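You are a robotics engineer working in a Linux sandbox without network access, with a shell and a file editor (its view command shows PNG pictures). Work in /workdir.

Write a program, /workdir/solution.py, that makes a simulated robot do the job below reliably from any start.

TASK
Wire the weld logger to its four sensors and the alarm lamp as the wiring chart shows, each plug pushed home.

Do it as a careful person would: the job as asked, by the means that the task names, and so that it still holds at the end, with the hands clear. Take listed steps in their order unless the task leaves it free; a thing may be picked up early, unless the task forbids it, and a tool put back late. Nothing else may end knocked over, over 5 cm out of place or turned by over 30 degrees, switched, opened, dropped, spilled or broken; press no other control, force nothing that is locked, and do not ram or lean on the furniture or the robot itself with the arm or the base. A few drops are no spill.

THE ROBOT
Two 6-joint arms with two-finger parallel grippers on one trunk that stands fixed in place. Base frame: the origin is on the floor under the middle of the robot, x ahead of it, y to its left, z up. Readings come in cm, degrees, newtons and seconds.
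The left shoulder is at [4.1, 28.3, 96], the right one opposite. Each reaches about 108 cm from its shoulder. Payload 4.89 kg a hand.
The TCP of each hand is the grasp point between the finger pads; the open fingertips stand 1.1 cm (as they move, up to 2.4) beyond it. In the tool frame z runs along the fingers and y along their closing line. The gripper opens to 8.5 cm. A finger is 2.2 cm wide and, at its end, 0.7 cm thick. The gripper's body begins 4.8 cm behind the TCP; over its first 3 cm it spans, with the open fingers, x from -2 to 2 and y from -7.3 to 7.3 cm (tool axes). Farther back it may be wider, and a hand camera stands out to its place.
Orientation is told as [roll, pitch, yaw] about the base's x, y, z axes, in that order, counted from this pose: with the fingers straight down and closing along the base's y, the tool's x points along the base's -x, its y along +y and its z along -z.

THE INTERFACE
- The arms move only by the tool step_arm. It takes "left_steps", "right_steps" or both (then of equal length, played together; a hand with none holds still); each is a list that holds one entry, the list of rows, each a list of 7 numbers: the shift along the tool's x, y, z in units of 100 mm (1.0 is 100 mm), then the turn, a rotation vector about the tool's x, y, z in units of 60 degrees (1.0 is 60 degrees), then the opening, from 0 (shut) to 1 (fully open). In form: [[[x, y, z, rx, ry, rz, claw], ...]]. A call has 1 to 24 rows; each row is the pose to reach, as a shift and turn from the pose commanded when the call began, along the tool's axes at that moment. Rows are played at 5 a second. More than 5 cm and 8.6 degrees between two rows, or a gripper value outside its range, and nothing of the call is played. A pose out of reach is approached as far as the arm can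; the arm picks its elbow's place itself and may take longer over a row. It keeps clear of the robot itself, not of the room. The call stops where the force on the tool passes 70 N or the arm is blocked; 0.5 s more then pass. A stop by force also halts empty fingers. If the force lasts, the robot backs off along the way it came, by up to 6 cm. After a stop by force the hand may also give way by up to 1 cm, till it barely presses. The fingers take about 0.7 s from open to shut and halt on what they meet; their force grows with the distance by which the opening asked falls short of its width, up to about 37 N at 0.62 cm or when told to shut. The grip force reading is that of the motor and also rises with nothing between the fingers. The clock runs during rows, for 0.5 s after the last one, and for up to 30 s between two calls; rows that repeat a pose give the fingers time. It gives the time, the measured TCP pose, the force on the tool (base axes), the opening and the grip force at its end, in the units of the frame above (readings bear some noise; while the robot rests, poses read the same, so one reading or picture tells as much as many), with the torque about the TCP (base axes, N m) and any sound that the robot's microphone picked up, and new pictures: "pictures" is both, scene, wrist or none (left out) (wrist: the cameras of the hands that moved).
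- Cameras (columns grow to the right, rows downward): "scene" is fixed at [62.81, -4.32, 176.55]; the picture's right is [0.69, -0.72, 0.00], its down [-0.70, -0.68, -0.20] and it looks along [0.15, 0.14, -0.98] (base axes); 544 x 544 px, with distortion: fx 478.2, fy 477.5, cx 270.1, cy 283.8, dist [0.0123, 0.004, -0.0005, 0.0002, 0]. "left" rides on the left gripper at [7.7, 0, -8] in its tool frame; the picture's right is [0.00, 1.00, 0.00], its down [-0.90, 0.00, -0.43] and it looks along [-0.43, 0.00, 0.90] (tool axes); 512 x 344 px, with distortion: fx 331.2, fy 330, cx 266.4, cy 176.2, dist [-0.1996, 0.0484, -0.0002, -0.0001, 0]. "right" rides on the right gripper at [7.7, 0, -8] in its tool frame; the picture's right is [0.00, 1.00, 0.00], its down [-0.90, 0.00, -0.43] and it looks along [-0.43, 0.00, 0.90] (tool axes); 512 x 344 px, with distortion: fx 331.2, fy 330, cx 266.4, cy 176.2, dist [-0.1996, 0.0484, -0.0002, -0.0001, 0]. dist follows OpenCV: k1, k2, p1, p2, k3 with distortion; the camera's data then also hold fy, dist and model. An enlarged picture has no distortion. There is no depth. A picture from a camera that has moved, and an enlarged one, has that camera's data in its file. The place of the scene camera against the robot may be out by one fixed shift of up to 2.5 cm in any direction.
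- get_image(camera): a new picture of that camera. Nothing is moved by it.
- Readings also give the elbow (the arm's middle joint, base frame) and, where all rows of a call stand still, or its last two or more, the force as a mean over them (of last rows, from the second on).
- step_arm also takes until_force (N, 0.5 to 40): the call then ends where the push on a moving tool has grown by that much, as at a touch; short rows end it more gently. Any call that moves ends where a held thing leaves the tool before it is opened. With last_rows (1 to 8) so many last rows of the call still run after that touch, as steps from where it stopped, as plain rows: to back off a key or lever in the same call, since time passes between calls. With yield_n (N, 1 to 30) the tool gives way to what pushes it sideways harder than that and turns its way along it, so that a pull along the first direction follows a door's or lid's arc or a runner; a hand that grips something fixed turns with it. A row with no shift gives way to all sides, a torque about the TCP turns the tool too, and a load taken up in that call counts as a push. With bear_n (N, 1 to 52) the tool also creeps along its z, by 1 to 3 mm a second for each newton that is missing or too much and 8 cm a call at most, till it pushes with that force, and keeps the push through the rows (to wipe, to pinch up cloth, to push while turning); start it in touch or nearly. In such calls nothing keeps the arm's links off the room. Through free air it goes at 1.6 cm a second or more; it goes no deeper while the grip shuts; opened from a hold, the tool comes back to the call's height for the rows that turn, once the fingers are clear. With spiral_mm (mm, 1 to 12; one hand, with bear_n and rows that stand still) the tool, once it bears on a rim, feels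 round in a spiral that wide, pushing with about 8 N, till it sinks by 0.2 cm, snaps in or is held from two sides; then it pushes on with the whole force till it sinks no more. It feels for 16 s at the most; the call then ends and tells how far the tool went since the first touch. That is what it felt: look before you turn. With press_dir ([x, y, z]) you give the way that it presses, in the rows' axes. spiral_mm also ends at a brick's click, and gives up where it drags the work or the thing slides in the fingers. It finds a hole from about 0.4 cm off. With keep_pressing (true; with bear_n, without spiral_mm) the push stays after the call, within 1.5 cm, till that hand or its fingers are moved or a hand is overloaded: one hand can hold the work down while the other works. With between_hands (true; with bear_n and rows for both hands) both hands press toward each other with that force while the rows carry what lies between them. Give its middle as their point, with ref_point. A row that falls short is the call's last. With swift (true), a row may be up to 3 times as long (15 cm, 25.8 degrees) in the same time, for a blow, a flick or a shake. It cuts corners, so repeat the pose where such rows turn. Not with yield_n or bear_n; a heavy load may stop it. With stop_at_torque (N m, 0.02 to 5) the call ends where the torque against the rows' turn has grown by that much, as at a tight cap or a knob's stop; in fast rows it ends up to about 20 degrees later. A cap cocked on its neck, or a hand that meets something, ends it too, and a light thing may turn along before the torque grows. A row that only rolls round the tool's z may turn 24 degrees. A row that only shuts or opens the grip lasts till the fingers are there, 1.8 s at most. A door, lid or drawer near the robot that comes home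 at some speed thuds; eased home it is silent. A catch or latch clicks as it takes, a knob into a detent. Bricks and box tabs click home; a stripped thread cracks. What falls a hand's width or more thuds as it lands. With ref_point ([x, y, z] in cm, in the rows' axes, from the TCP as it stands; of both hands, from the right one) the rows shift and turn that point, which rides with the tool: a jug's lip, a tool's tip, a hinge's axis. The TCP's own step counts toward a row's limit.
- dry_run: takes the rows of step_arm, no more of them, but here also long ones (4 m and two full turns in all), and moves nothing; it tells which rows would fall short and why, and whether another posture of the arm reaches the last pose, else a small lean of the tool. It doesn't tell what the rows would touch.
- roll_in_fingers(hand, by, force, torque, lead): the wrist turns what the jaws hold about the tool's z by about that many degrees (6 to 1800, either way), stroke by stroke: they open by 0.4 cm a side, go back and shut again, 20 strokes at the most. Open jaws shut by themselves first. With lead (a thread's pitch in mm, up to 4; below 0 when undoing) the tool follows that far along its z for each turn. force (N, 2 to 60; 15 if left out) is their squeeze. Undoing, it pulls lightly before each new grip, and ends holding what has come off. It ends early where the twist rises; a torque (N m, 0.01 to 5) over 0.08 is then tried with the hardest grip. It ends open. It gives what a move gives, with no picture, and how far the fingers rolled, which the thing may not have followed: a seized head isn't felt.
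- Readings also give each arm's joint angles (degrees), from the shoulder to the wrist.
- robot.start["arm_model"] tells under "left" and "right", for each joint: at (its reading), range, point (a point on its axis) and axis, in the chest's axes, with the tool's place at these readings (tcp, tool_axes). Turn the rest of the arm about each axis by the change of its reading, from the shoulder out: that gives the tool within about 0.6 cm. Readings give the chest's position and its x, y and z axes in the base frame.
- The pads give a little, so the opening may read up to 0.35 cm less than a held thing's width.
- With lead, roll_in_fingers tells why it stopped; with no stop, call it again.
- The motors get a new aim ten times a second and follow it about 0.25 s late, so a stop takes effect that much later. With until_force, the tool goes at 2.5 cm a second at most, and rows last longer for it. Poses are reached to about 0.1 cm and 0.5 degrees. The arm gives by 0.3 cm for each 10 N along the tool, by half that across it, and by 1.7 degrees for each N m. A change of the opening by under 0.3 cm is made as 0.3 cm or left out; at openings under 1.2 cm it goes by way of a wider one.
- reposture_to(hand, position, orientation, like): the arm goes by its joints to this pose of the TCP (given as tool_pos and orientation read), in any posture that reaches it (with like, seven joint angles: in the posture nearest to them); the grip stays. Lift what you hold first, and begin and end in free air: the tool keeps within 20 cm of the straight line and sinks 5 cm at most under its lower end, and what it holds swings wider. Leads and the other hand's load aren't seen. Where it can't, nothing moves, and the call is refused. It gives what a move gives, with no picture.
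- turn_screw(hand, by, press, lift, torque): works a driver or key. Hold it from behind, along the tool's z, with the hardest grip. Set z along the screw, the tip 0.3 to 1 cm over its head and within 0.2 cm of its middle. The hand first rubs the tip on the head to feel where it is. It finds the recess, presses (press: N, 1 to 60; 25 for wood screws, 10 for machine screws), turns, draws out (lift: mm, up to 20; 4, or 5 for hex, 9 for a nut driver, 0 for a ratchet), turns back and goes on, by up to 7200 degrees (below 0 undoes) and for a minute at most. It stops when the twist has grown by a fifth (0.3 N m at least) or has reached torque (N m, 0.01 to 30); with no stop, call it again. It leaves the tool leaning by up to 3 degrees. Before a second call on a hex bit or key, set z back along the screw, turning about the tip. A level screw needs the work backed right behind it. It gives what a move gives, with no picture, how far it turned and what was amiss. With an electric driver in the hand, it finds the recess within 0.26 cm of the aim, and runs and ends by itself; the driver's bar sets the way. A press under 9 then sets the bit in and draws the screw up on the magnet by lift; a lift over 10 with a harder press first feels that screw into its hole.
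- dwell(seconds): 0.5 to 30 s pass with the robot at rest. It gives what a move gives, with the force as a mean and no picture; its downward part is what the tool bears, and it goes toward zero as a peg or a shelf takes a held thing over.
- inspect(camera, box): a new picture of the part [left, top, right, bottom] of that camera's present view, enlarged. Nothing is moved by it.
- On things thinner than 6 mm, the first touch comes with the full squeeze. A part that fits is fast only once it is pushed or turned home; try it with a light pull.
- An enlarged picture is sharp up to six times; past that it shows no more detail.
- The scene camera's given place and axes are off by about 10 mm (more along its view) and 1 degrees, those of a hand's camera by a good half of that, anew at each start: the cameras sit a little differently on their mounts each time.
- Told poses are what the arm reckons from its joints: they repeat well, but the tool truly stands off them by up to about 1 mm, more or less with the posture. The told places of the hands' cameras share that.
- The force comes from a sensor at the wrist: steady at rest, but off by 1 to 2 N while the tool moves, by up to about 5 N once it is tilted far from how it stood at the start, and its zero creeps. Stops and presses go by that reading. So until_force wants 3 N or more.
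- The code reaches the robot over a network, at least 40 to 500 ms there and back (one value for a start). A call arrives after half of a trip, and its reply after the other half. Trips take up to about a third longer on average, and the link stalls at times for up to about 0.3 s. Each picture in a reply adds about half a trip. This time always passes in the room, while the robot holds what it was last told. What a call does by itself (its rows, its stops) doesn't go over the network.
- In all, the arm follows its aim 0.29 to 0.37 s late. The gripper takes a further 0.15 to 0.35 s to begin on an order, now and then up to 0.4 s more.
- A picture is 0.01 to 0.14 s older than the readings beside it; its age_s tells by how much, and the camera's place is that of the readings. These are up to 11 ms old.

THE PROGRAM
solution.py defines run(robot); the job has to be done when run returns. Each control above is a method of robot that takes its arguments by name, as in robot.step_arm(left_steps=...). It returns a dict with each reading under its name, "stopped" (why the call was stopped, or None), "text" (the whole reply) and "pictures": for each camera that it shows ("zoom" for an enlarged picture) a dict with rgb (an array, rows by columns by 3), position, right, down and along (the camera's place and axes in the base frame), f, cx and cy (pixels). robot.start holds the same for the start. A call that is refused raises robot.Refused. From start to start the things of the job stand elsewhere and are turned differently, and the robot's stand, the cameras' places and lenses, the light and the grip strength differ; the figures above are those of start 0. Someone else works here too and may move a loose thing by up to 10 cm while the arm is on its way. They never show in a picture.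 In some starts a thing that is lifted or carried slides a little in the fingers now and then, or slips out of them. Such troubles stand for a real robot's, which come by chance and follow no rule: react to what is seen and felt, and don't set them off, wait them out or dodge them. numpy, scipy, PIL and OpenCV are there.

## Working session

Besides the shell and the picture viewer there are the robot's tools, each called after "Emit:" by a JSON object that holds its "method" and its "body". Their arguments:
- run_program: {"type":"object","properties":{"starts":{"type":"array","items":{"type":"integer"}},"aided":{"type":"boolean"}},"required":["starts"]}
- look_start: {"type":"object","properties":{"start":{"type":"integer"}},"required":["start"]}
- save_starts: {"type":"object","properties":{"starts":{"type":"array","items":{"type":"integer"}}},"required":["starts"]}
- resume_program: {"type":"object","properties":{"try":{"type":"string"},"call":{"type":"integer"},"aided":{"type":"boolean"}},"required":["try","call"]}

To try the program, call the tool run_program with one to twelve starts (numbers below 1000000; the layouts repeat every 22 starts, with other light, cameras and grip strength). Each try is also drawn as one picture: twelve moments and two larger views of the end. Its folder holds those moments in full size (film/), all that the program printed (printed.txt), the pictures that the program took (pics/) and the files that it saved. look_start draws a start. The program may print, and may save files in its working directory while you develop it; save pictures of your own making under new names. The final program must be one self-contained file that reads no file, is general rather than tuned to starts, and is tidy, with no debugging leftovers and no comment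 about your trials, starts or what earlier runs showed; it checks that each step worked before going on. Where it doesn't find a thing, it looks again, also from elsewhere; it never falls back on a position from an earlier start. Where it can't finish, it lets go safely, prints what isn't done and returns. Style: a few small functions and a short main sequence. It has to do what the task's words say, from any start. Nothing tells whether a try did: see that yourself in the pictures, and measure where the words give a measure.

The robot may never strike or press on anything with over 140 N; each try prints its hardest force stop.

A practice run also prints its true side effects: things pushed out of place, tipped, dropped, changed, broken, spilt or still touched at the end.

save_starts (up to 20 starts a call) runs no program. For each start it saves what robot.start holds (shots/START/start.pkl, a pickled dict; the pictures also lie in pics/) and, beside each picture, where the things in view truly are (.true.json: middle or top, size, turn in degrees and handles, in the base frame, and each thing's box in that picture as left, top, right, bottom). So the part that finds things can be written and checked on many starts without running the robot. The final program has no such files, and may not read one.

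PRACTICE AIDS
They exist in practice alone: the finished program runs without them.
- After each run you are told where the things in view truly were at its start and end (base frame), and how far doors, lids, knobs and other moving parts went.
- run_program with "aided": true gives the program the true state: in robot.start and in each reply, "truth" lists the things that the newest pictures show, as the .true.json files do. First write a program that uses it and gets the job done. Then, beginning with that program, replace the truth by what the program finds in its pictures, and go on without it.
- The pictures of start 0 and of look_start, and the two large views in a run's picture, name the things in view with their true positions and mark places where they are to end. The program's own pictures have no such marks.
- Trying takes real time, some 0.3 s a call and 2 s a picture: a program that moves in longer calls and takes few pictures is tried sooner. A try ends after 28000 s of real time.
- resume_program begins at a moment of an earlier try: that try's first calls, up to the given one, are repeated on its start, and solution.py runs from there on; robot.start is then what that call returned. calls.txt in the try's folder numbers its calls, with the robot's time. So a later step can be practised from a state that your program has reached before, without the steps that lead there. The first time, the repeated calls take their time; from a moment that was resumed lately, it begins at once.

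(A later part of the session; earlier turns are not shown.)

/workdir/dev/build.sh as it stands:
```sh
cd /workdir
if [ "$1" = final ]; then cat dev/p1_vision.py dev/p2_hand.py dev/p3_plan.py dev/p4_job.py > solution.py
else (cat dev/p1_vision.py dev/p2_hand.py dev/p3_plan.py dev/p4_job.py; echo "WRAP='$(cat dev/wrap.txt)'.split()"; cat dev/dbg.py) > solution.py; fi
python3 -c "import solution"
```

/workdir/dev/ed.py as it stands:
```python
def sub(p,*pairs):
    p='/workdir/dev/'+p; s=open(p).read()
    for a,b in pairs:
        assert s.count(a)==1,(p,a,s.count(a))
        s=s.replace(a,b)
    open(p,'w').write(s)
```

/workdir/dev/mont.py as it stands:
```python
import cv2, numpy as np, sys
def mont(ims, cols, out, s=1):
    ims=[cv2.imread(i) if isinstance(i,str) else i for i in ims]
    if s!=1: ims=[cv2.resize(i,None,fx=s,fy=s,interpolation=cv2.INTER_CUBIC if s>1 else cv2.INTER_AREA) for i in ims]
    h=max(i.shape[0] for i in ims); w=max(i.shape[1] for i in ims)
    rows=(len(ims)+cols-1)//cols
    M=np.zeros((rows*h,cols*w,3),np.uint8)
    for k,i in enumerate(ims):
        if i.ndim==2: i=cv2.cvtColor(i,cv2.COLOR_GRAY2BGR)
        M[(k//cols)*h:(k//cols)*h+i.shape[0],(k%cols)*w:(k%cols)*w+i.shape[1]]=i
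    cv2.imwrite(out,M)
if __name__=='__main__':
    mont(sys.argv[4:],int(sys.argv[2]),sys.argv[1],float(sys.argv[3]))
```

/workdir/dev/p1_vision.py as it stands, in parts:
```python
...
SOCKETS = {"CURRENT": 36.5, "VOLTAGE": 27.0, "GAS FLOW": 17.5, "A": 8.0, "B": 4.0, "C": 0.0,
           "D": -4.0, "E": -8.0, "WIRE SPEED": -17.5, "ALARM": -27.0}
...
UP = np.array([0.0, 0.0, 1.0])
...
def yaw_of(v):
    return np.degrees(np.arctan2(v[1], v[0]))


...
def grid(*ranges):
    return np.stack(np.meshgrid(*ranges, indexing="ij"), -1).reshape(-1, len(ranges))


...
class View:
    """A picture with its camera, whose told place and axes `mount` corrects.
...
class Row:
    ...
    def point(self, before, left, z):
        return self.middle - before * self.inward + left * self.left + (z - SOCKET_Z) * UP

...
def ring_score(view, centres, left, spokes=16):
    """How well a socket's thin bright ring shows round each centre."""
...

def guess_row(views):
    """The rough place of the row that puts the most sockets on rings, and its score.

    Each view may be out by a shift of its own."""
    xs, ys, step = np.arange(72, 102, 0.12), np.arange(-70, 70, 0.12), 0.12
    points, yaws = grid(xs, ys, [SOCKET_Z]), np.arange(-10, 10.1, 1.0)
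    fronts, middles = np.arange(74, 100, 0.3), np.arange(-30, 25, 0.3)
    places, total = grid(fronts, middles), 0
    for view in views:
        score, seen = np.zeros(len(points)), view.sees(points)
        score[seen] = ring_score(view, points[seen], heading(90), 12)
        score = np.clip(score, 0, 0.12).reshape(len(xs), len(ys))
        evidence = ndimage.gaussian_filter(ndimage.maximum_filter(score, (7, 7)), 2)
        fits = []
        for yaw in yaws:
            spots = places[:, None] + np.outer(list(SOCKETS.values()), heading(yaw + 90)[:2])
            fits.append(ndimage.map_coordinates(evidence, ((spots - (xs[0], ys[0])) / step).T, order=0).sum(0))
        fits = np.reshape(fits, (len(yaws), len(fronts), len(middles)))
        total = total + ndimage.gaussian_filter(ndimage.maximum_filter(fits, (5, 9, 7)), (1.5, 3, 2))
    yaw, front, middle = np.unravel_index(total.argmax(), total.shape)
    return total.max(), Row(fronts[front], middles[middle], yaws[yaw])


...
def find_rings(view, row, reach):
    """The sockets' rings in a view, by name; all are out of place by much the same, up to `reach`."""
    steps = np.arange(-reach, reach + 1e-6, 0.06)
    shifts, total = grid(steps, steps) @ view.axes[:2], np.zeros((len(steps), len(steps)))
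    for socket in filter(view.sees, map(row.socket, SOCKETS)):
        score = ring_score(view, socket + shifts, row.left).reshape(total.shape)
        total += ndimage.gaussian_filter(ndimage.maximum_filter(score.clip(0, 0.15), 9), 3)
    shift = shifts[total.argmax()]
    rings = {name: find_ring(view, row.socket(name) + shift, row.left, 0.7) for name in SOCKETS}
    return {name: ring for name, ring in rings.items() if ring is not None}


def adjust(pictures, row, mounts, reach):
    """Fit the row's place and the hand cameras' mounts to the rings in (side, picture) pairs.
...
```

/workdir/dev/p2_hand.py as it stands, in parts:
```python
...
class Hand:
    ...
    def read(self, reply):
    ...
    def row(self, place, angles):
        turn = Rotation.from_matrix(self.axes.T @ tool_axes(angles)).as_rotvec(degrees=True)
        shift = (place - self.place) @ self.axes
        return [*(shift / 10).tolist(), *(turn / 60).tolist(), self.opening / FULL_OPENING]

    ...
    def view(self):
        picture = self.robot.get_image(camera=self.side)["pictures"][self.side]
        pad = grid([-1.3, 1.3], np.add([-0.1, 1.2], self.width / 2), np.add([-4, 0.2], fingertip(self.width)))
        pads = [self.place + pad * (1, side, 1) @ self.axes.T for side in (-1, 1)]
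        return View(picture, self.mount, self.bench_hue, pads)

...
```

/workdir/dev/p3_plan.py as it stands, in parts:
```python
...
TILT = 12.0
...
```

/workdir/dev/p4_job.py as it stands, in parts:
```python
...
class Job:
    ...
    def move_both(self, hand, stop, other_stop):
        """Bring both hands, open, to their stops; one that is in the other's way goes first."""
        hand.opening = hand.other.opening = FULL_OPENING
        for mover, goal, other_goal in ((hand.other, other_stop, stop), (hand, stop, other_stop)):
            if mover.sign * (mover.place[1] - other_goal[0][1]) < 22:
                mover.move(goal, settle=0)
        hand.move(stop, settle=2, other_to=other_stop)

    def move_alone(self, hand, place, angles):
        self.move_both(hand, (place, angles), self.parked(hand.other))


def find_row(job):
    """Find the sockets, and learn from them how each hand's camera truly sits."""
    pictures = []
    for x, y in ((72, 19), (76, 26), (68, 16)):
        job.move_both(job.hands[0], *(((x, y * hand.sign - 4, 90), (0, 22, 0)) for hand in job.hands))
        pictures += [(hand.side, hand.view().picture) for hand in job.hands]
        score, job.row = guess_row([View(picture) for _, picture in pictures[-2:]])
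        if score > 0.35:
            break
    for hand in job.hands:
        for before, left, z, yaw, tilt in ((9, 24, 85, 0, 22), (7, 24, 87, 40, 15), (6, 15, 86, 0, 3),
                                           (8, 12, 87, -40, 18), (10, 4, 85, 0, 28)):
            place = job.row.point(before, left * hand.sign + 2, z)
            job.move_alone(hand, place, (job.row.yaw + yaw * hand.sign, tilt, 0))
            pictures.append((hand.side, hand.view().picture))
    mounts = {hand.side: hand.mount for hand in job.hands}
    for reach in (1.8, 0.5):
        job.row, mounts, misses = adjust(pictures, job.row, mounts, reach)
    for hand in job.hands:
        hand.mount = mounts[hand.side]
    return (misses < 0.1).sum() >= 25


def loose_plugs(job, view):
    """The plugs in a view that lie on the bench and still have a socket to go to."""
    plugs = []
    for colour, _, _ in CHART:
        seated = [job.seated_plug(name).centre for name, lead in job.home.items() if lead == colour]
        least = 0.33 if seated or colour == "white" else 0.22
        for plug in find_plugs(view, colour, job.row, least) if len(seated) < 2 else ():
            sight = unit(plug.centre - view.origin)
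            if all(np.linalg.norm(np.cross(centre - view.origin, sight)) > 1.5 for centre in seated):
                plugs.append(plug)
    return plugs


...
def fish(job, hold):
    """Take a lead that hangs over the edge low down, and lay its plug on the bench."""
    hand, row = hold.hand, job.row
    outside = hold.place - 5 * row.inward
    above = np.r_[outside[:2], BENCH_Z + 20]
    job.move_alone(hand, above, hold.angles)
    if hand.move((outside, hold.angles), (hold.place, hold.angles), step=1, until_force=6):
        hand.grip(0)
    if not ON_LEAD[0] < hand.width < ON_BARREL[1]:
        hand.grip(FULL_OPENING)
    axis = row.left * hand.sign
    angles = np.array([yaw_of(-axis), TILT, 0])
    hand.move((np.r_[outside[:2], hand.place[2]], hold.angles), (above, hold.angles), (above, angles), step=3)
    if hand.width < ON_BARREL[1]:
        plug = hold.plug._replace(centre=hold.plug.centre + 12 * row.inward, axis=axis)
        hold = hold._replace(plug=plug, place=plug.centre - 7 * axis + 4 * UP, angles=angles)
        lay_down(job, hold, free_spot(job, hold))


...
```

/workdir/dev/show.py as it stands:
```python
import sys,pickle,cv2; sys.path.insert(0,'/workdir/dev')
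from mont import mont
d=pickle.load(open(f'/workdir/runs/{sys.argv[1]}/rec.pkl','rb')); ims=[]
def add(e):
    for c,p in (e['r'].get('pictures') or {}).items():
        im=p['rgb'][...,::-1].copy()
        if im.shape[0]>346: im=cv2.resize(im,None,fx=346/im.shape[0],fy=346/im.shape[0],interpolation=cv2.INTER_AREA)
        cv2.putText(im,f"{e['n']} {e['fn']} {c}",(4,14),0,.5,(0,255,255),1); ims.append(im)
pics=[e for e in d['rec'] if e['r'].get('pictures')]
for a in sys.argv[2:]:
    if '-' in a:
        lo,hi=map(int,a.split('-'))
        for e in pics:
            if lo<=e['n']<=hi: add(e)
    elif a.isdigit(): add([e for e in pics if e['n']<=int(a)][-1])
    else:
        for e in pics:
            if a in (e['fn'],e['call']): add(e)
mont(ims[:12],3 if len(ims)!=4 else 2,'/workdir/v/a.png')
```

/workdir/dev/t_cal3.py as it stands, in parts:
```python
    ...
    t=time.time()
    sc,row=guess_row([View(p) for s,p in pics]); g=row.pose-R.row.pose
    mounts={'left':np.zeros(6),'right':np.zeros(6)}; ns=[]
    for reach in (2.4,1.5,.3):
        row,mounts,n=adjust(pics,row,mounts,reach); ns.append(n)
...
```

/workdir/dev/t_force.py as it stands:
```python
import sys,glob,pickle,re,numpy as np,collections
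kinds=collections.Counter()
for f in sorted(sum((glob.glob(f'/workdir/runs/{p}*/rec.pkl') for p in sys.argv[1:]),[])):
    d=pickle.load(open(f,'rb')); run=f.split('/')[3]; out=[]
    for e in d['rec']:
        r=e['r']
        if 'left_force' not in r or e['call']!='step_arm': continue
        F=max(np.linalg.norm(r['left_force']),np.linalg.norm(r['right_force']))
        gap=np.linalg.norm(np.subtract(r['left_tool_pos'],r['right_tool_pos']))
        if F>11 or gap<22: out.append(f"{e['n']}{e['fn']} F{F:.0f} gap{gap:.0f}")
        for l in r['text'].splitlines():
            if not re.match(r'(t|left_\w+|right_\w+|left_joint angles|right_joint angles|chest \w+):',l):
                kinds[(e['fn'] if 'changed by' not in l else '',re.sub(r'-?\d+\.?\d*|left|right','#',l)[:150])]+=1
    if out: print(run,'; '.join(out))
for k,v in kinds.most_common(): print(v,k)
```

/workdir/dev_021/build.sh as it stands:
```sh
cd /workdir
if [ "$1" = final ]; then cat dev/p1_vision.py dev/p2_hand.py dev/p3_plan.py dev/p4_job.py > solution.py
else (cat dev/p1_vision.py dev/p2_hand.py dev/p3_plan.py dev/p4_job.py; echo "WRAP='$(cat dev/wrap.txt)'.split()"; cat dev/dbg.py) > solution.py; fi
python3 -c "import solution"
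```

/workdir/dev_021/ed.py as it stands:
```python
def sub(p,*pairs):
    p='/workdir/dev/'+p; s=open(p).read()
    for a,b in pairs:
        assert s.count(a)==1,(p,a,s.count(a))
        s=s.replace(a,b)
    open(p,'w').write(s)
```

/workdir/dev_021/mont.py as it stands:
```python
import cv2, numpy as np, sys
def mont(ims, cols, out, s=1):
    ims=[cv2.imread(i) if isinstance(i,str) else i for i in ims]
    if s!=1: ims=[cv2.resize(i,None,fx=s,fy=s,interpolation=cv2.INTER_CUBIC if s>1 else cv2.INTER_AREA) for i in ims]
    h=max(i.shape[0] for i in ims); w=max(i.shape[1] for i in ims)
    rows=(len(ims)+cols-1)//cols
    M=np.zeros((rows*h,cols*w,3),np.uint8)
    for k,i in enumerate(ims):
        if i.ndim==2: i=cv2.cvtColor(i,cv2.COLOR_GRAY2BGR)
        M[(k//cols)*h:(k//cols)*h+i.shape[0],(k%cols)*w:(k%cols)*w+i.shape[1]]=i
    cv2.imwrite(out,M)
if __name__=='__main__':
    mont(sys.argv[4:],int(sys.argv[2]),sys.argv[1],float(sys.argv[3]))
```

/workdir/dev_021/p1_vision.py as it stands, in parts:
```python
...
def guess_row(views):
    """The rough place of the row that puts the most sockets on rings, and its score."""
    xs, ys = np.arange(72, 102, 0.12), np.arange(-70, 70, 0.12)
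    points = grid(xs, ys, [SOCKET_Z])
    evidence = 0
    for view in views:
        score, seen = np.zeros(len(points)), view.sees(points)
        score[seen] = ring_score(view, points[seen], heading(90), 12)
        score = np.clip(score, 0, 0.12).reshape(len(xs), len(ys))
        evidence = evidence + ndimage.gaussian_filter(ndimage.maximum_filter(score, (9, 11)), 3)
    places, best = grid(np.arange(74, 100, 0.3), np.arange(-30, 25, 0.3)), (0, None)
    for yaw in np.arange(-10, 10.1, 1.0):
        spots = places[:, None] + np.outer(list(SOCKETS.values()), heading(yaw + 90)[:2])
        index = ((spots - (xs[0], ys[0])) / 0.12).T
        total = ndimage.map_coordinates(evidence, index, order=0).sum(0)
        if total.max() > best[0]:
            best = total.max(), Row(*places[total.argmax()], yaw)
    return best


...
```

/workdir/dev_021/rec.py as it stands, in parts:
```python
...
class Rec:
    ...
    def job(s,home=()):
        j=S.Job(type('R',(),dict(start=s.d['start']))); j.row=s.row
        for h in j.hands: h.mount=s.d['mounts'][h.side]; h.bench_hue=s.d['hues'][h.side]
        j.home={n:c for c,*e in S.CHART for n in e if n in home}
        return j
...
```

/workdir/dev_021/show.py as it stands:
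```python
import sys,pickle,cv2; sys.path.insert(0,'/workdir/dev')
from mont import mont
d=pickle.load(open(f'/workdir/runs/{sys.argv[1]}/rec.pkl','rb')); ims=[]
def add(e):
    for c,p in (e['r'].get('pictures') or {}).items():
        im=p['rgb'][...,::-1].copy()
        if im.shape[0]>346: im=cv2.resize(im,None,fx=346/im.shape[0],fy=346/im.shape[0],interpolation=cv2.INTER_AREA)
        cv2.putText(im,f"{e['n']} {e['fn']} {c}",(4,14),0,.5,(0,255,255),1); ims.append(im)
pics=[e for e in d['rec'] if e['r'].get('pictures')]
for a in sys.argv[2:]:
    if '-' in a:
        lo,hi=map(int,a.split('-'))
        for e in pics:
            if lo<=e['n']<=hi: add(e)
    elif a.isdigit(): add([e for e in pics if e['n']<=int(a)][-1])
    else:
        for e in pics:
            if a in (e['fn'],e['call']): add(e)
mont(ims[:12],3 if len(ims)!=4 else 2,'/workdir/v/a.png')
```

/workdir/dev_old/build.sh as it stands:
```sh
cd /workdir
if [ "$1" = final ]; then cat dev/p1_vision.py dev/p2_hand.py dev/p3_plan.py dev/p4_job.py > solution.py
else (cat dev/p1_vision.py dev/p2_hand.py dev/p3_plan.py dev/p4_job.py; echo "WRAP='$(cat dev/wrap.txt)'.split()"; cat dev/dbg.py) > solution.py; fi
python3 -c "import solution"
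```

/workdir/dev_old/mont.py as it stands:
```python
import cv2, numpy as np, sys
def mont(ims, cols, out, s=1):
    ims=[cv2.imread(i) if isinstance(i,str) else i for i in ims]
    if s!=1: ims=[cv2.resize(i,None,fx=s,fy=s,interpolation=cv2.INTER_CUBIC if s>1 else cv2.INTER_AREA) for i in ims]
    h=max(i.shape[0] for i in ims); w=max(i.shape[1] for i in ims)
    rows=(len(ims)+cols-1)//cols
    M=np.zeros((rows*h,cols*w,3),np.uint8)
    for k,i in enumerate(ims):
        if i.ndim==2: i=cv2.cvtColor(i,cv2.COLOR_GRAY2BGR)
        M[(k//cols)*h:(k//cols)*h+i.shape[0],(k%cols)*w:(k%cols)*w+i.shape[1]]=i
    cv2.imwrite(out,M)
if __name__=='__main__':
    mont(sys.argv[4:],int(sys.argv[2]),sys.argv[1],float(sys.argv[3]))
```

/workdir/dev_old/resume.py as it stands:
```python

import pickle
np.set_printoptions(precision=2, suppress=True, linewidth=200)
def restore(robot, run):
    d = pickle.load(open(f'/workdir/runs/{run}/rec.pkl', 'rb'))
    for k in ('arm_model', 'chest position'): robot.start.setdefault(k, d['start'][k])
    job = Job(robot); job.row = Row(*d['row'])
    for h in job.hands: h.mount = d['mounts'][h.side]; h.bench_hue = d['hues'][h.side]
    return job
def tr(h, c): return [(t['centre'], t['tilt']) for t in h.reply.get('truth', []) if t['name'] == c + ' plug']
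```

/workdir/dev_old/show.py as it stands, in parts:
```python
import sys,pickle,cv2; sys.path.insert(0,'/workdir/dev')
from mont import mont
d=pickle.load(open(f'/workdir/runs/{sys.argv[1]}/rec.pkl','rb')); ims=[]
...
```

```bash
cd /workdir/dev; python3 - <<'EOF'
from ed import sub
sub('p1_vision.py',
('''    steps = np.arange(-reach, reach + 1e-6, 0.06)
    shifts, total = grid(steps, steps) @ view.axes[:2], np.zeros((len(steps), len(steps)))
    for socket in filter(view.sees, map(row.socket, SOCKETS)):
        score = ring_score(view, socket + shifts, row.left).reshape(total.shape)
        total += ndimage.gaussian_filter(ndimage.maximum_filter(score.clip(0, 0.15), 9), 3)
''','''    steps, depths = np.arange(-reach, reach + 1e-6, 0.06), np.linspace(-reach, reach, 5) * 0.7
    shifts, total = grid(depths, steps, steps) @ view.axes[::-1], np.zeros((5, len(steps), len(steps)))
    for socket in filter(view.sees, map(row.socket, SOCKETS)):
        score = ring_score(view, socket + shifts, row.left).clip(0, 0.15).reshape(total.shape)
        total += ndimage.gaussian_filter(ndimage.maximum_filter(score, (1, 9, 9)), (0, 3, 3))
'''))
EOF
sh build.sh final; cd ..; python3 dev/t_cal3.py 2 1 025_start10[1-9] 019 > /tmp/b.txt & python3 dev/t_cal3.py 2 2 021 020 > /tmp/a.txt; wait; python3 dev/t_cal3.py 0 0 025_start100; cat /tmp/a.txt /tmp/b.txt | cut -d']' -f2- | paste - - 
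```

```text
start100 sc4.18 [-0.5 -0.1 -0.1] [26, 26, 26] row0.05 ['0.04', '22.89'] max23.0 16s
 [27, 28, 28] row0.00 ['0.02', '0.01'] max1.9 22s	 [29, 29, 29] row0.00 ['0.02', '0.01'] max0.8 30s
 [25, 28, 28] row0.01 ['0.08', '0.03'] max2.1 31s	 [26, 27, 27] row0.00 ['0.02', '0.02'] max1.4 23s
 [27, 27, 27] row0.00 ['0.04', '0.01'] max2.4 31s	 [29, 29, 29] row0.00 ['0.02', '0.02'] max1.8 26s
 [27, 28, 28] row0.01 ['0.01', '0.02'] max1.3 25s	 [27, 27, 27] row0.00 ['0.01', '0.01'] max1.0 25s
 [26, 26, 26] row0.01 ['0.01', '0.02'] max1.9 23s	 [22, 29, 28] row0.00 ['0.02', '0.03'] max1.5 26s
 [28, 28, 28] row0.00 ['0.01', '0.01'] max1.3 22s	 [25, 26, 26] row0.01 ['0.03', '0.03'] max1.6 22s
 [23, 25, 25] row0.01 ['0.01', '0.04'] max1.3 20s	 [25, 26, 26] row0.01 ['0.02', '0.04'] max1.5 23s
 [27, 29, 29] row0.01 ['0.00', '0.03'] max2.0 19s	 [27, 27, 27] row0.01 ['0.03', '0.02'] max1.5 16s
 [26, 26, 26] row0.01 ['0.02', '0.04'] max1.5 17s	 [28, 28, 28] row0.00 ['0.03', '0.01'] max1.7 16s
 [28, 28, 28] row0.00 ['0.03', '0.03'] max1.0 22s	 [28, 28, 28] row0.01 ['0.01', '0.01'] max1.0 30s
 [1, 2, 8] row0.05 ['3.95', '0.04'] max2.0 30s	 [26, 26, 26] row0.01 ['0.01', '0.03'] max1.2 24s
 [28, 29, 29] row0.01 ['0.01', '0.02'] max0.9 31s	 [26, 25, 25] row0.00 ['0.03', '0.04'] max1.6 23s
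 [25, 25, 25] row0.01 ['0.01', '0.03'] max1.2 25s	 [27, 28, 28] row0.00 ['0.01', '0.02'] max1.7 24s
 [26, 26, 26] row0.01 ['0.06', '0.05'] max1.4 23s	 [28, 28, 28] row0.00 ['0.02', '0.01'] max1.3 25s
 [24, 24, 24] row0.00 ['0.09', '0.01'] max2.5 20s	 [28, 28, 28] row0.00 ['0.02', '0.03'] max1.1 21s
 [27, 27, 27] row0.00 ['0.02', '0.03'] max1.2 21s	 [28, 28, 29] row0.00 ['0.04', '0.05'] max2.1 23s
 [28, 28, 28] row0.01 ['0.01', '0.03'] max1.2 22s	
```

```bash
cd /workdir/dev; python3 - <<'EOF'
s=open('p4_job.py').read()
a=s.index('def find_row'); b=s.index('def loose_plugs')
new='''def close_ups(job):
    """Pictures of the sockets from both hands, from several sides, as (side, picture) pairs."""
    for hand in job.hands:
        for before, left, z, yaw, tilt in ((9, 24, 85, 0, 22), (7, 24, 87, 40, 15), (6, 15, 86, 0, 3),
                                           (8, 12, 87, -40, 18), (10, 4, 85, 0, 28)):
            place = job.row.point(before, left * hand.sign + 2, z)
            job.move_alone(hand, place, (job.row.yaw + yaw * hand.sign, tilt, 0))
            yield hand.side, hand.view().picture


def find_row(job):
    """Find the sockets, and learn from them how each hand's camera truly sits."""
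    pictures = []
    for x, y in ((72, 19), (76, 26), (68, 16)):
        job.move_both(job.hands[0], *(((x, y * hand.sign - 4, 90), (0, 22, 0)) for hand in job.hands))
        pictures += [(hand.side, hand.view().picture) for hand in job.hands]
        score, job.row = guess_row(pictures)
        if score < 0.35:
            continue
        pictures += close_ups(job)
        row, mounts = guess_row(pictures)[1], {hand.side: np.zeros(6) for hand in job.hands}
        for reach in (2.4, 1.0, 0.3):
            row, mounts, agreeing = adjust(pictures, row, mounts, reach)
        if agreeing >= 1.2 * len(pictures):
            job.row = row
            for hand in job.hands:
                hand.mount = mounts[hand.side]
            return True
    return False


'''
open('p4_job.py','w').write(s[:a]+new+s[b:])
from ed import sub
sub('p1_vision.py',
('def guess_row(views):','def guess_row(pictures):'),
('''    Each view may be out by a shift of its own."""
    xs, ys, step = np.arange(72, 102, 0.12), np.arange(-70, 70, 0.12), 0.12
''','''    Each picture may be out by a shift of its own."""
    xs, ys = np.arange(72, 102, 0.12), np.arange(-70, 70, 0.12)
'''),
('''    for view in views:
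        score, seen = np.zeros''','''    for view in (View(picture) for _, picture in pictures):
        score, seen = np.zeros'''),
("ndimage.maximum_filter(score, (7, 7)), 2)","ndimage.maximum_filter(score, 7), 2)"),
("(xs[0], ys[0])) / step).T","(xs[0], ys[0])) / 0.12).T"))
EOF
cd ..; sed -i 's/guess_row(\[View(p) for s,p in pics\])/guess_row(pics)/; s/(2.4,1.5,.3)/(2.4,1,.3)/' dev/t_cal3.py; sh dev/build.sh; python3 dev/t_cal3.py 0 0 025_start10[01]; python3 dev/t_force.py 025 | head -8 | cut -c1-400;  python3 dev/sum.py 025_start109 025_start110 | cut -c1-150
```

```text
start100 sc4.18 [-0.5 -0.1 -0.1] [26, 26, 26] row0.06 ['0.04', '22.89'] max23.0 14s
start101 sc4.69 [-0.3 -0.2 -1. ] [25, 25, 25] row0.00 ['0.01', '0.02'] max0.9 14s
025_start101 215take F13 gap74
724 ('take', "# joints allow a turn about the tool's z of: [#, #]")
722 ('take', '#_mean force: [#, #, #]')
498 ('survey', "# joints allow a turn about the tool's z of: [#, #]")
457 ('look_at_plug', "# joints allow a turn about the tool's z of: [#, #]")
426 ('survey', '#_mean force: [#, #, #]')
374 ('look_at_plug', '#_mean force: [#, #, #]')
308 ('carry', '#_mean force: [#, #, #]')
===== 025_start109

29 side l r66,-1 >CURR c0.0 snap
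44 end r w84,-20 c3.2 to [-7.67 -2.98
58 side l g81,-1 ln13. >GAS  c1.7 snap
73 end r w80,-22 c3.2 to [-4.38 6.11
86 side r y64,-17 >WIRE c0.0 snap
102 side l r61,-0 >B c0.0 [107 carry LOST]
115 side l g77,3 >A c0.0 snap
131 side l r61,-0 s-1.2 >B c2.1 snap
148 end l w75,-16 c3.2 to [0.85 5.4
162 side r y71,-14 >E c0.1 snap
178 end l w71,-10 c3.3 to [-4.16 -0.89
192 side r w73,-11 >ALAR c0.0 snap
208 side l w65,-12 >C c0.0 snap
224 end l b69,14 c7.9 [228 take LOST] MISS[6.44, 3.47, 6.48, 6.48]
235 end l b74,13 c4.2 to [2.11 7.49
251 side l b75,17 s-0.1 >VOLT c1.6 sc0.37 NOTSEEN
259 side l b75,17 >VOLT c3.5 sc0.37 NOTSEEN
264 side l b67,13 s-0.1 >VOLT c3.3 sc0.58 fit(-0.2,1.6,r19,.65) [272 plug_in F] NOTIN to [ 0.36 -5.8 [274 carry F]
282 side l b84,22 s-0.1 >D c2.7 sc0.58 [287 carry F] [288 carry F]
296 side l b82,19 >VOLT c0.1 fit(0.2,-0.2,r-7,.61) snap
311 end l b76,13 c3.5 to [-5.42 -2.99
325 side r b70,10 >D c0.1 snap
350 SEATS 0.14/-0.02/.48 0.17/0.00/.48 0.18/0.06/.44 0.15/0.18/.49 0.11/0.27/.50 0.15/0.01/.67 0.19/0.08/.59 0.19/-0.11/.54 0.24/0.05/.51 0.24/0.04/.5
398 SEATS 0.15/0.01/.49 0.16/-0.01/.49 0.18/0.05/.44 0.18/0.01/.52 0.17/0.04/.59 0.17/-0.01/.66 0.21/0.05/.60 0.21/0.03/.58 0.23/0.05/.51 0.22/0.03/.5
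===== 025_start110

28 end r w83,-17 c3.2 to [-8.21 -0.22
41 end l g82,4 c3.2 to [-6.55 -7.21
55 side r w79,-18 >ALAR c0.0 snap
71 side l g79,2 >GAS  c0.0 snap
86 side r y66,-9 >WIRE c0.0 snap
102 side l r69,1 >CURR c0.1 snap
117 side r y70,-9 >E c0.0 snap
132 side r w73,-21 s-1.8 >C c0.6 fit(0.3,0.9,r11,.57) [140 plug_in F] [143 plug_in F] fit(0.0,-0.9,r-8,.62) snap
157 end l b72,13 c3.4 to [-3.88 -5.81
173 side l b68,8 >VOLT c0.2 fit(0.3,-0.3,r-8,.61) snap
192 side r b65,12 >D c0.2 snap
210 lead7 l g74,2 c4.7 sc0.37 to [4.67 5.41
223 end l g80,8 c3.2 [227 take LOST] to [-6.81 2.59 [228 carry F]
236 end l g81,7 c5.3 to [-7.25 3.29
249 side l r78,7 s-0.1 >B c0.3 fit(-0.0,-0.1,r-8,.66) snap
265 end l g74,3 c4.6 to [-6.78 2.59
278 side l g68,5 >A c0.0 snap
303 SEATS 0.24/-0.01/.51 0.25/0.02/.53 0.12/-0.01/.47 0.26/-0.03/.53 0.22/0.03/.59 0.19/0.01/.68 0.11/0.27/.47 0.20/0.07/.57 0.17/0.25/.46 0.15/0.05/.
343 SEATS 0.24/0.01/.52 0.26/0.03/.53 0.18/0.03/.47 0.26/-0.01/.53 0.23/0.03/.59 0.18/0.01/.68 0.15/0.09/.62 0.20/0.08/.58 0.22/0.10/.52 0.17/0.05/.57
```

```bash
cd /workdir; python3 dev/show.py 025_start109 249-296; ls runs/025_start109/film | tail -4
```

```text
08_582s.png
09_803s.png
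10_893s.png
11_1009s.png
```

View /workdir/v/a.png

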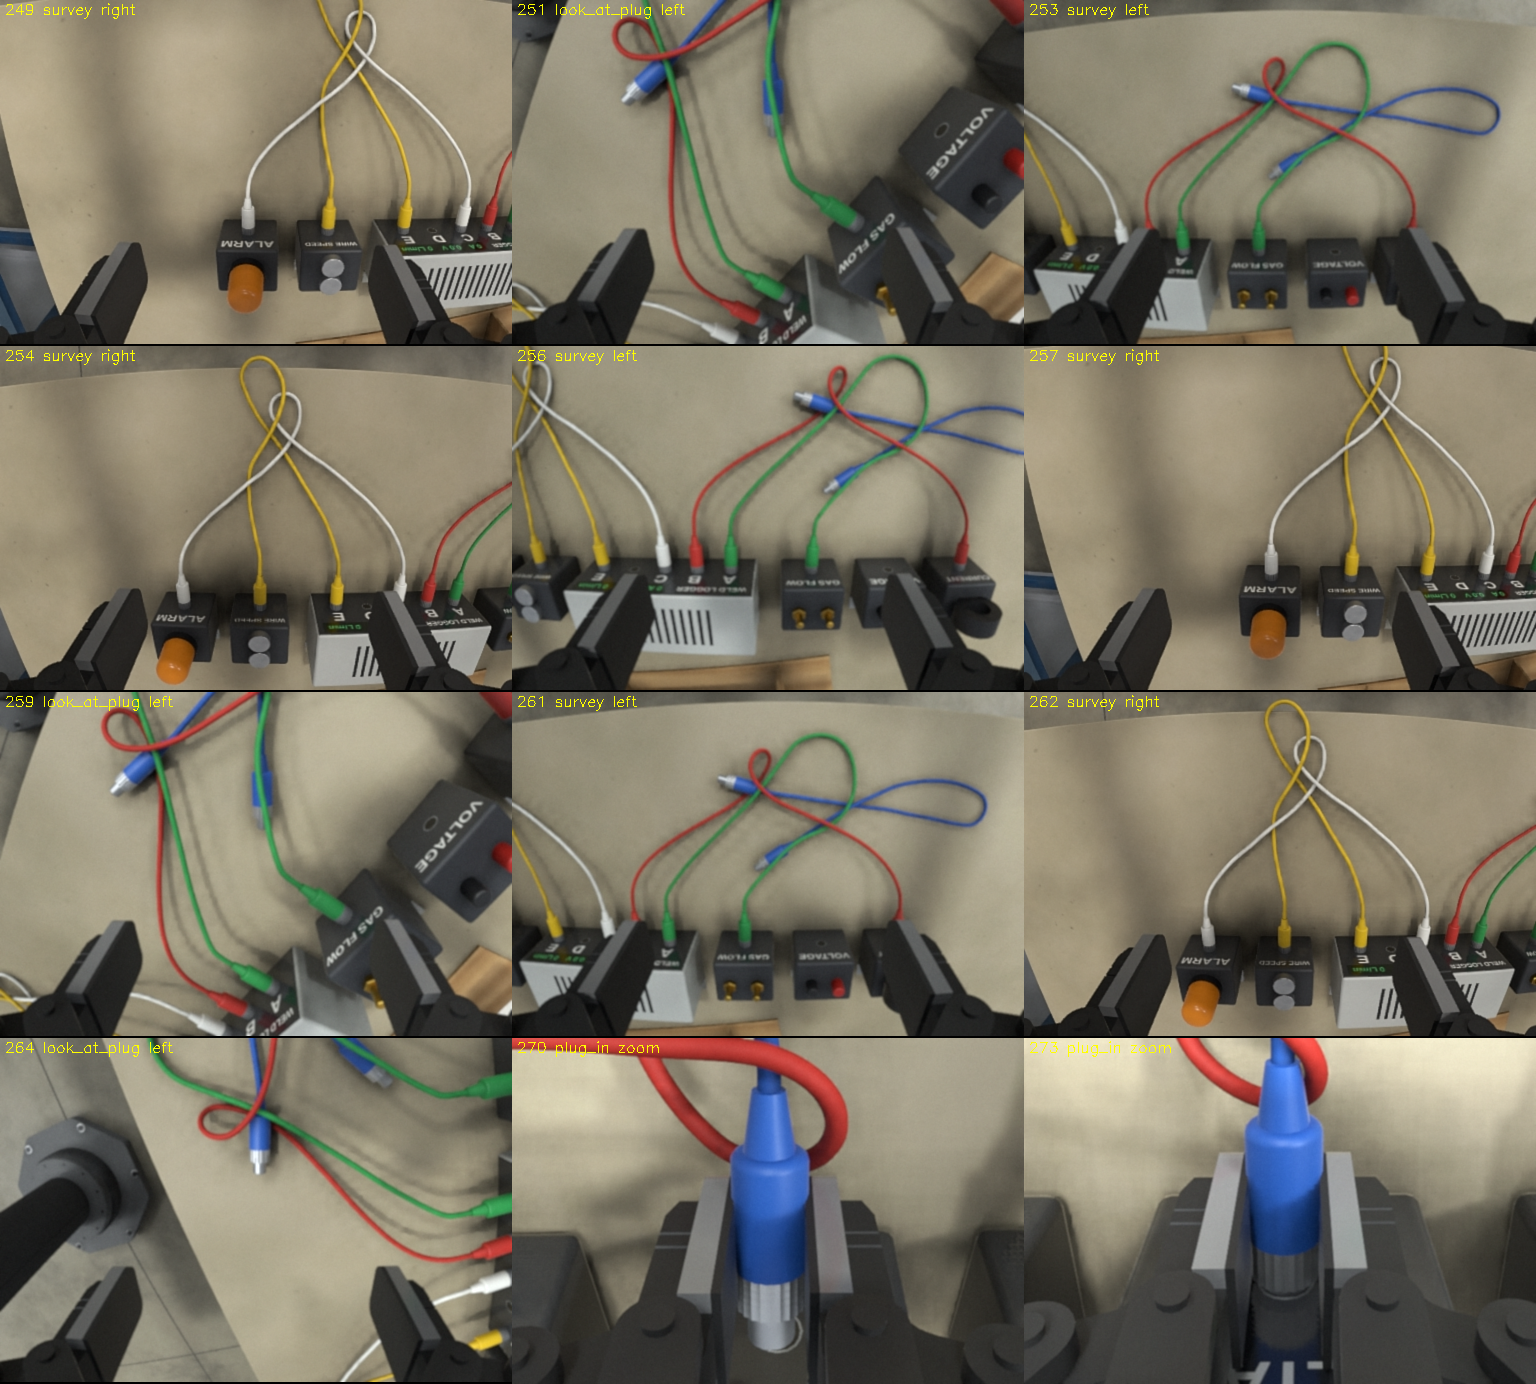

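View /workdir/runs/024_start43/film.png

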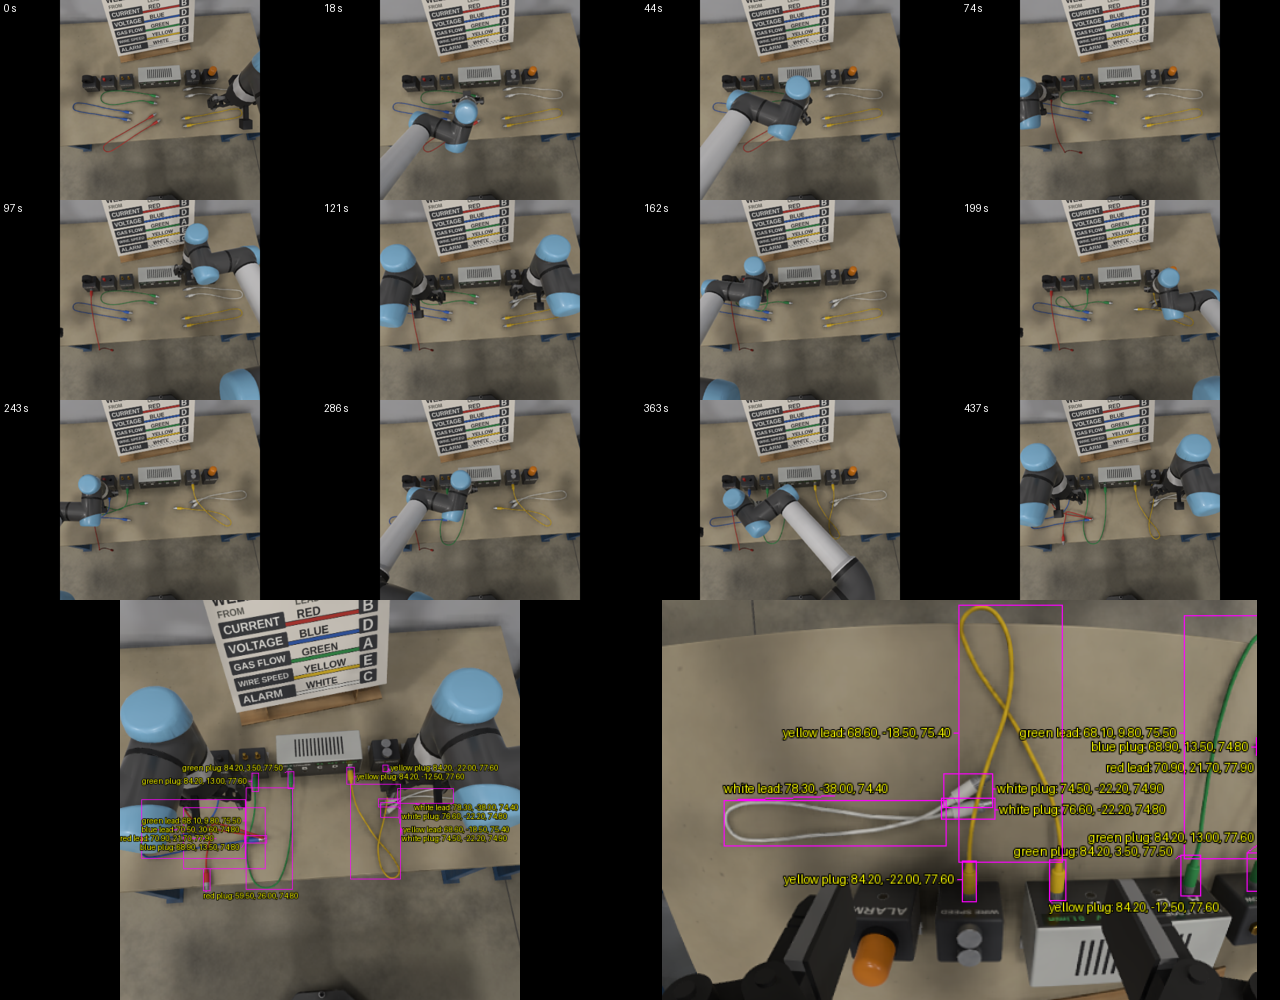

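```bash
cd /workdir; cat dev/res.sh dev/resume.py; head -c 600 runs/024_start43/calls.txt; echo; wc -l runs/024_start43/calls.txt; ls runs/024_start43; tail -22 runs/024_start43/calls.txt | cut -c1-100 | head -5; tail -5 runs/024_start43/*.py 2>/dev/null | cut -c1-300
```

```text
# usage: res.sh RUN "home names comma separated" "python statements"
cd /workdir; sh dev/build.sh; cat dev/resume.py >> solution.py
cat >> solution.py <<F
def _run(robot):
    job = restore(robot, '$1', '$2'.split(','))
    $3
F
python3 -c "import solution"

def restore(robot, run, home=()):
    d = pickle.load(open(f'/workdir/runs/{run}/rec.pkl', 'rb'))
    for k in ('arm_model', 'chest position', 'pictures'): robot.start[k] = d['start'][k]
    job = Job(robot); job.row = Row(*d['row'])
    for h in job.hands:
        h.mount = d['mounts'][h.side]; h.bench_hue = d['hues'][h.side]
        h.first_pose = Hand(type('R', (), dict(start=d['start'])), h.side).first_pose
    job.home = {n: c for c, *e in CHART for n in e if n in home}
    return job
1 2.7 s step_arm
2 2.8 s get_image
3 3.0 s get_image
4 6.7 s step_arm
5 6.8 s get_image
6 9.4 s step_arm
7 9.5 s get_image
8 12.1 s step_arm
9 12.2 s get_image
10 15.0 s step_arm
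11 15.1 s get_image
12 17.7 s step_arm
13 17.8 s get_image
14 21.4 s step_arm
15 21.5 s get_image
16 24.1 s step_arm
17 24.2 s get_image
18 26.8 s step_arm
19 26.9 s get_image
20 29.7 s step_arm
21 29.8 s get_image
22 32.4 s step_arm
23 32.5 s get_image
24 37.7 s step_arm
25 37.8 s get_image
26 38.0 s get_image
27 43.8 s step_arm
28 43.9 s get_image
29 46.4 s step_arm
30 49.3 s step_arm
31 52.0 s step_arm
32 54.5 s st
183 runs/024_start43/calls.txt
calls.txt
film
film.png
log.txt
pics
printed.txt
rec.pkl
solution.py
162 370.9 s step_arm
163 371.0 s get_image
164 371.1 s get_image
165 372.6 s step_arm
166 372.7 s get_image
    job = restore(robot, '021_start43', 'CURRENT,GAS FLOW,A,WIRE SPEED,E,VOLTAGE'.split(','))
    
    survey(job, VIEWPOINTS[:2])
    h=hold_on_lost(job,'CURRENT',[]); _say(_fmt(h), h.place); fish(job,h); survey(job, VIEWPOINTS[:1])
```

```bash
cd /workdir/dev; python3 - <<'EOF'
from ed import sub
sub('p4_job.py',
('''    axis = row.left * hand.sign
    angles = np.array([yaw_of(-axis), TILT, 0])
''','''    angles = np.array([row.yaw - 90 * hand.sign, TILT, 0])
'''),
('''        plug = hold.plug._replace(centre=hold.plug.centre + 12 * row.inward, axis=axis)
        hold = hold._replace(plug=plug, place=plug.centre - 7 * axis + 4 * UP, angles=angles)
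''','''        plug = hold.plug._replace(centre=hold.plug.centre + 7 * row.inward, axis=-row.inward)
        hold = hold._replace(plug=plug, place=plug.centre - 12 * plug.axis + 4 * UP, angles=angles)
'''))
EOF
cd ..; sh dev/res.sh 021_start43 "CURRENT,GAS FLOW,A,WIRE SPEED,E" "survey(job, VIEWPOINTS[:2]); h=hold_on_lost(job,'CURRENT',[]); fish(job,h); _say(wire_all(job))"
```

```text
(no output)
```

Emit:
{"method": "resume_program", "body": {"try": "021_start43", "call": 164}}

```text
start 43: the program ran to its end; ended at 1233 s after 383 calls; force stops 0; side effects: none; picture: runs/026_start43/film.png
truly, at the start (base frame, cm): red lead middle [60.4, 14.5, 74.0]; red plug middle [66.4, -1.0, 74.7], turned -152.0 degrees; red plug middle [69.9, 0.9, 74.7], turned -152.0 degrees; blue lead middle [75.3, 30.0, 74.3]; blue plug middle [69.1, 14.6, 74.7], turned -2.0 degrees; blue plug middle [73.0, 13.5, 74.7], turned 22.0 degrees; green lead middle [81.6, 15.6, 74.3]; green plug middle [77.3, 0.2, 74.7], turned 8.0 degrees; green plug middle [81.1, -1.0, 74.7], turned -13.0 degrees; yellow lead middle [67.5, -33.6, 74.3]; yellow plug middle [63.7, -17.5, 74.7], turned 16.0 degrees; yellow plug middle [67.7, -17.0, 74.7], turned 71.0 degrees; white lead middle [80.8, -36.2, 74.3]; white plug middle [79.9, -20.3, 74.7], turned 34.0 degrees; white plug middle [83.8, -19.6, 74.7], turned 17.0 degrees
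truly, at the end (base frame, cm): red lead middle [72.6, 15.8, 76.1]; red plug middle [84.2, 32.0, 77.6], turned -90.0 degrees; red plug middle [84.2, -0.5, 77.6], turned 91.0 degrees; blue lead middle [69.8, 6.9, 75.6]; blue plug middle [84.2, -8.5, 77.6], turned 91.0 degrees; blue plug middle [84.2, 22.5, 77.6], turned -90.0 degrees; green lead middle [68.2, 6.4, 75.4]; green plug middle [84.2, 3.5, 77.6], turned 107.0 degrees; green plug middle [84.2, 13.0, 77.6], turned 91.0 degrees; yellow lead middle [68.7, -17.4, 75.4]; yellow plug middle [84.2, -22.0, 77.6], turned -92.0 degrees; yellow plug middle [84.2, -12.5, 77.6], turned 83.0 degrees; white lead middle [69.3, -17.7, 75.4]; white plug middle [84.2, -4.5, 77.6], turned 87.0 degrees; white plug middle [84.2, -31.5, 77.6], turned 89.0 degrees; wiring chart middle [114.2, -2.6, 91.4], turned -81.0 degrees
home 10 calls 383
```

```bash
cd /workdir; python3 dev/sum.py 026_start43 -f | cut -c1-150 | head -14; sh dev/build.sh
```

```text
===== 026_start43

[6] b69,14 b85,23 w75,-23 w77,-22 to [-0.58 -3.
[22] r72,38 b85,23 w75,-23
24 side l r72,38 s-0.1 >B c0.4 fit(0.3,0.1,r4,.70) snap
[41] b69,13 b85,23 w75,-23 w77,-22
43 end r w75,-23 c4.0 sc0.55 MISS[6.44, 3.51, 6.4, 6.4]
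[55] b69,13 b85,23 w75,-23 w77,-24
57 end r w75,-23 c6.2 to [-3.65 -2.3
[68] b69,13 b85,23 w71,-25 w77,-23
70 side r w71,-25 >ALAR c0.0 snap
[84] b69,13 b85,23 w77,-26
86 side r w77,-26 >C c0.0 snap
[100] b69,13 b85,23
```

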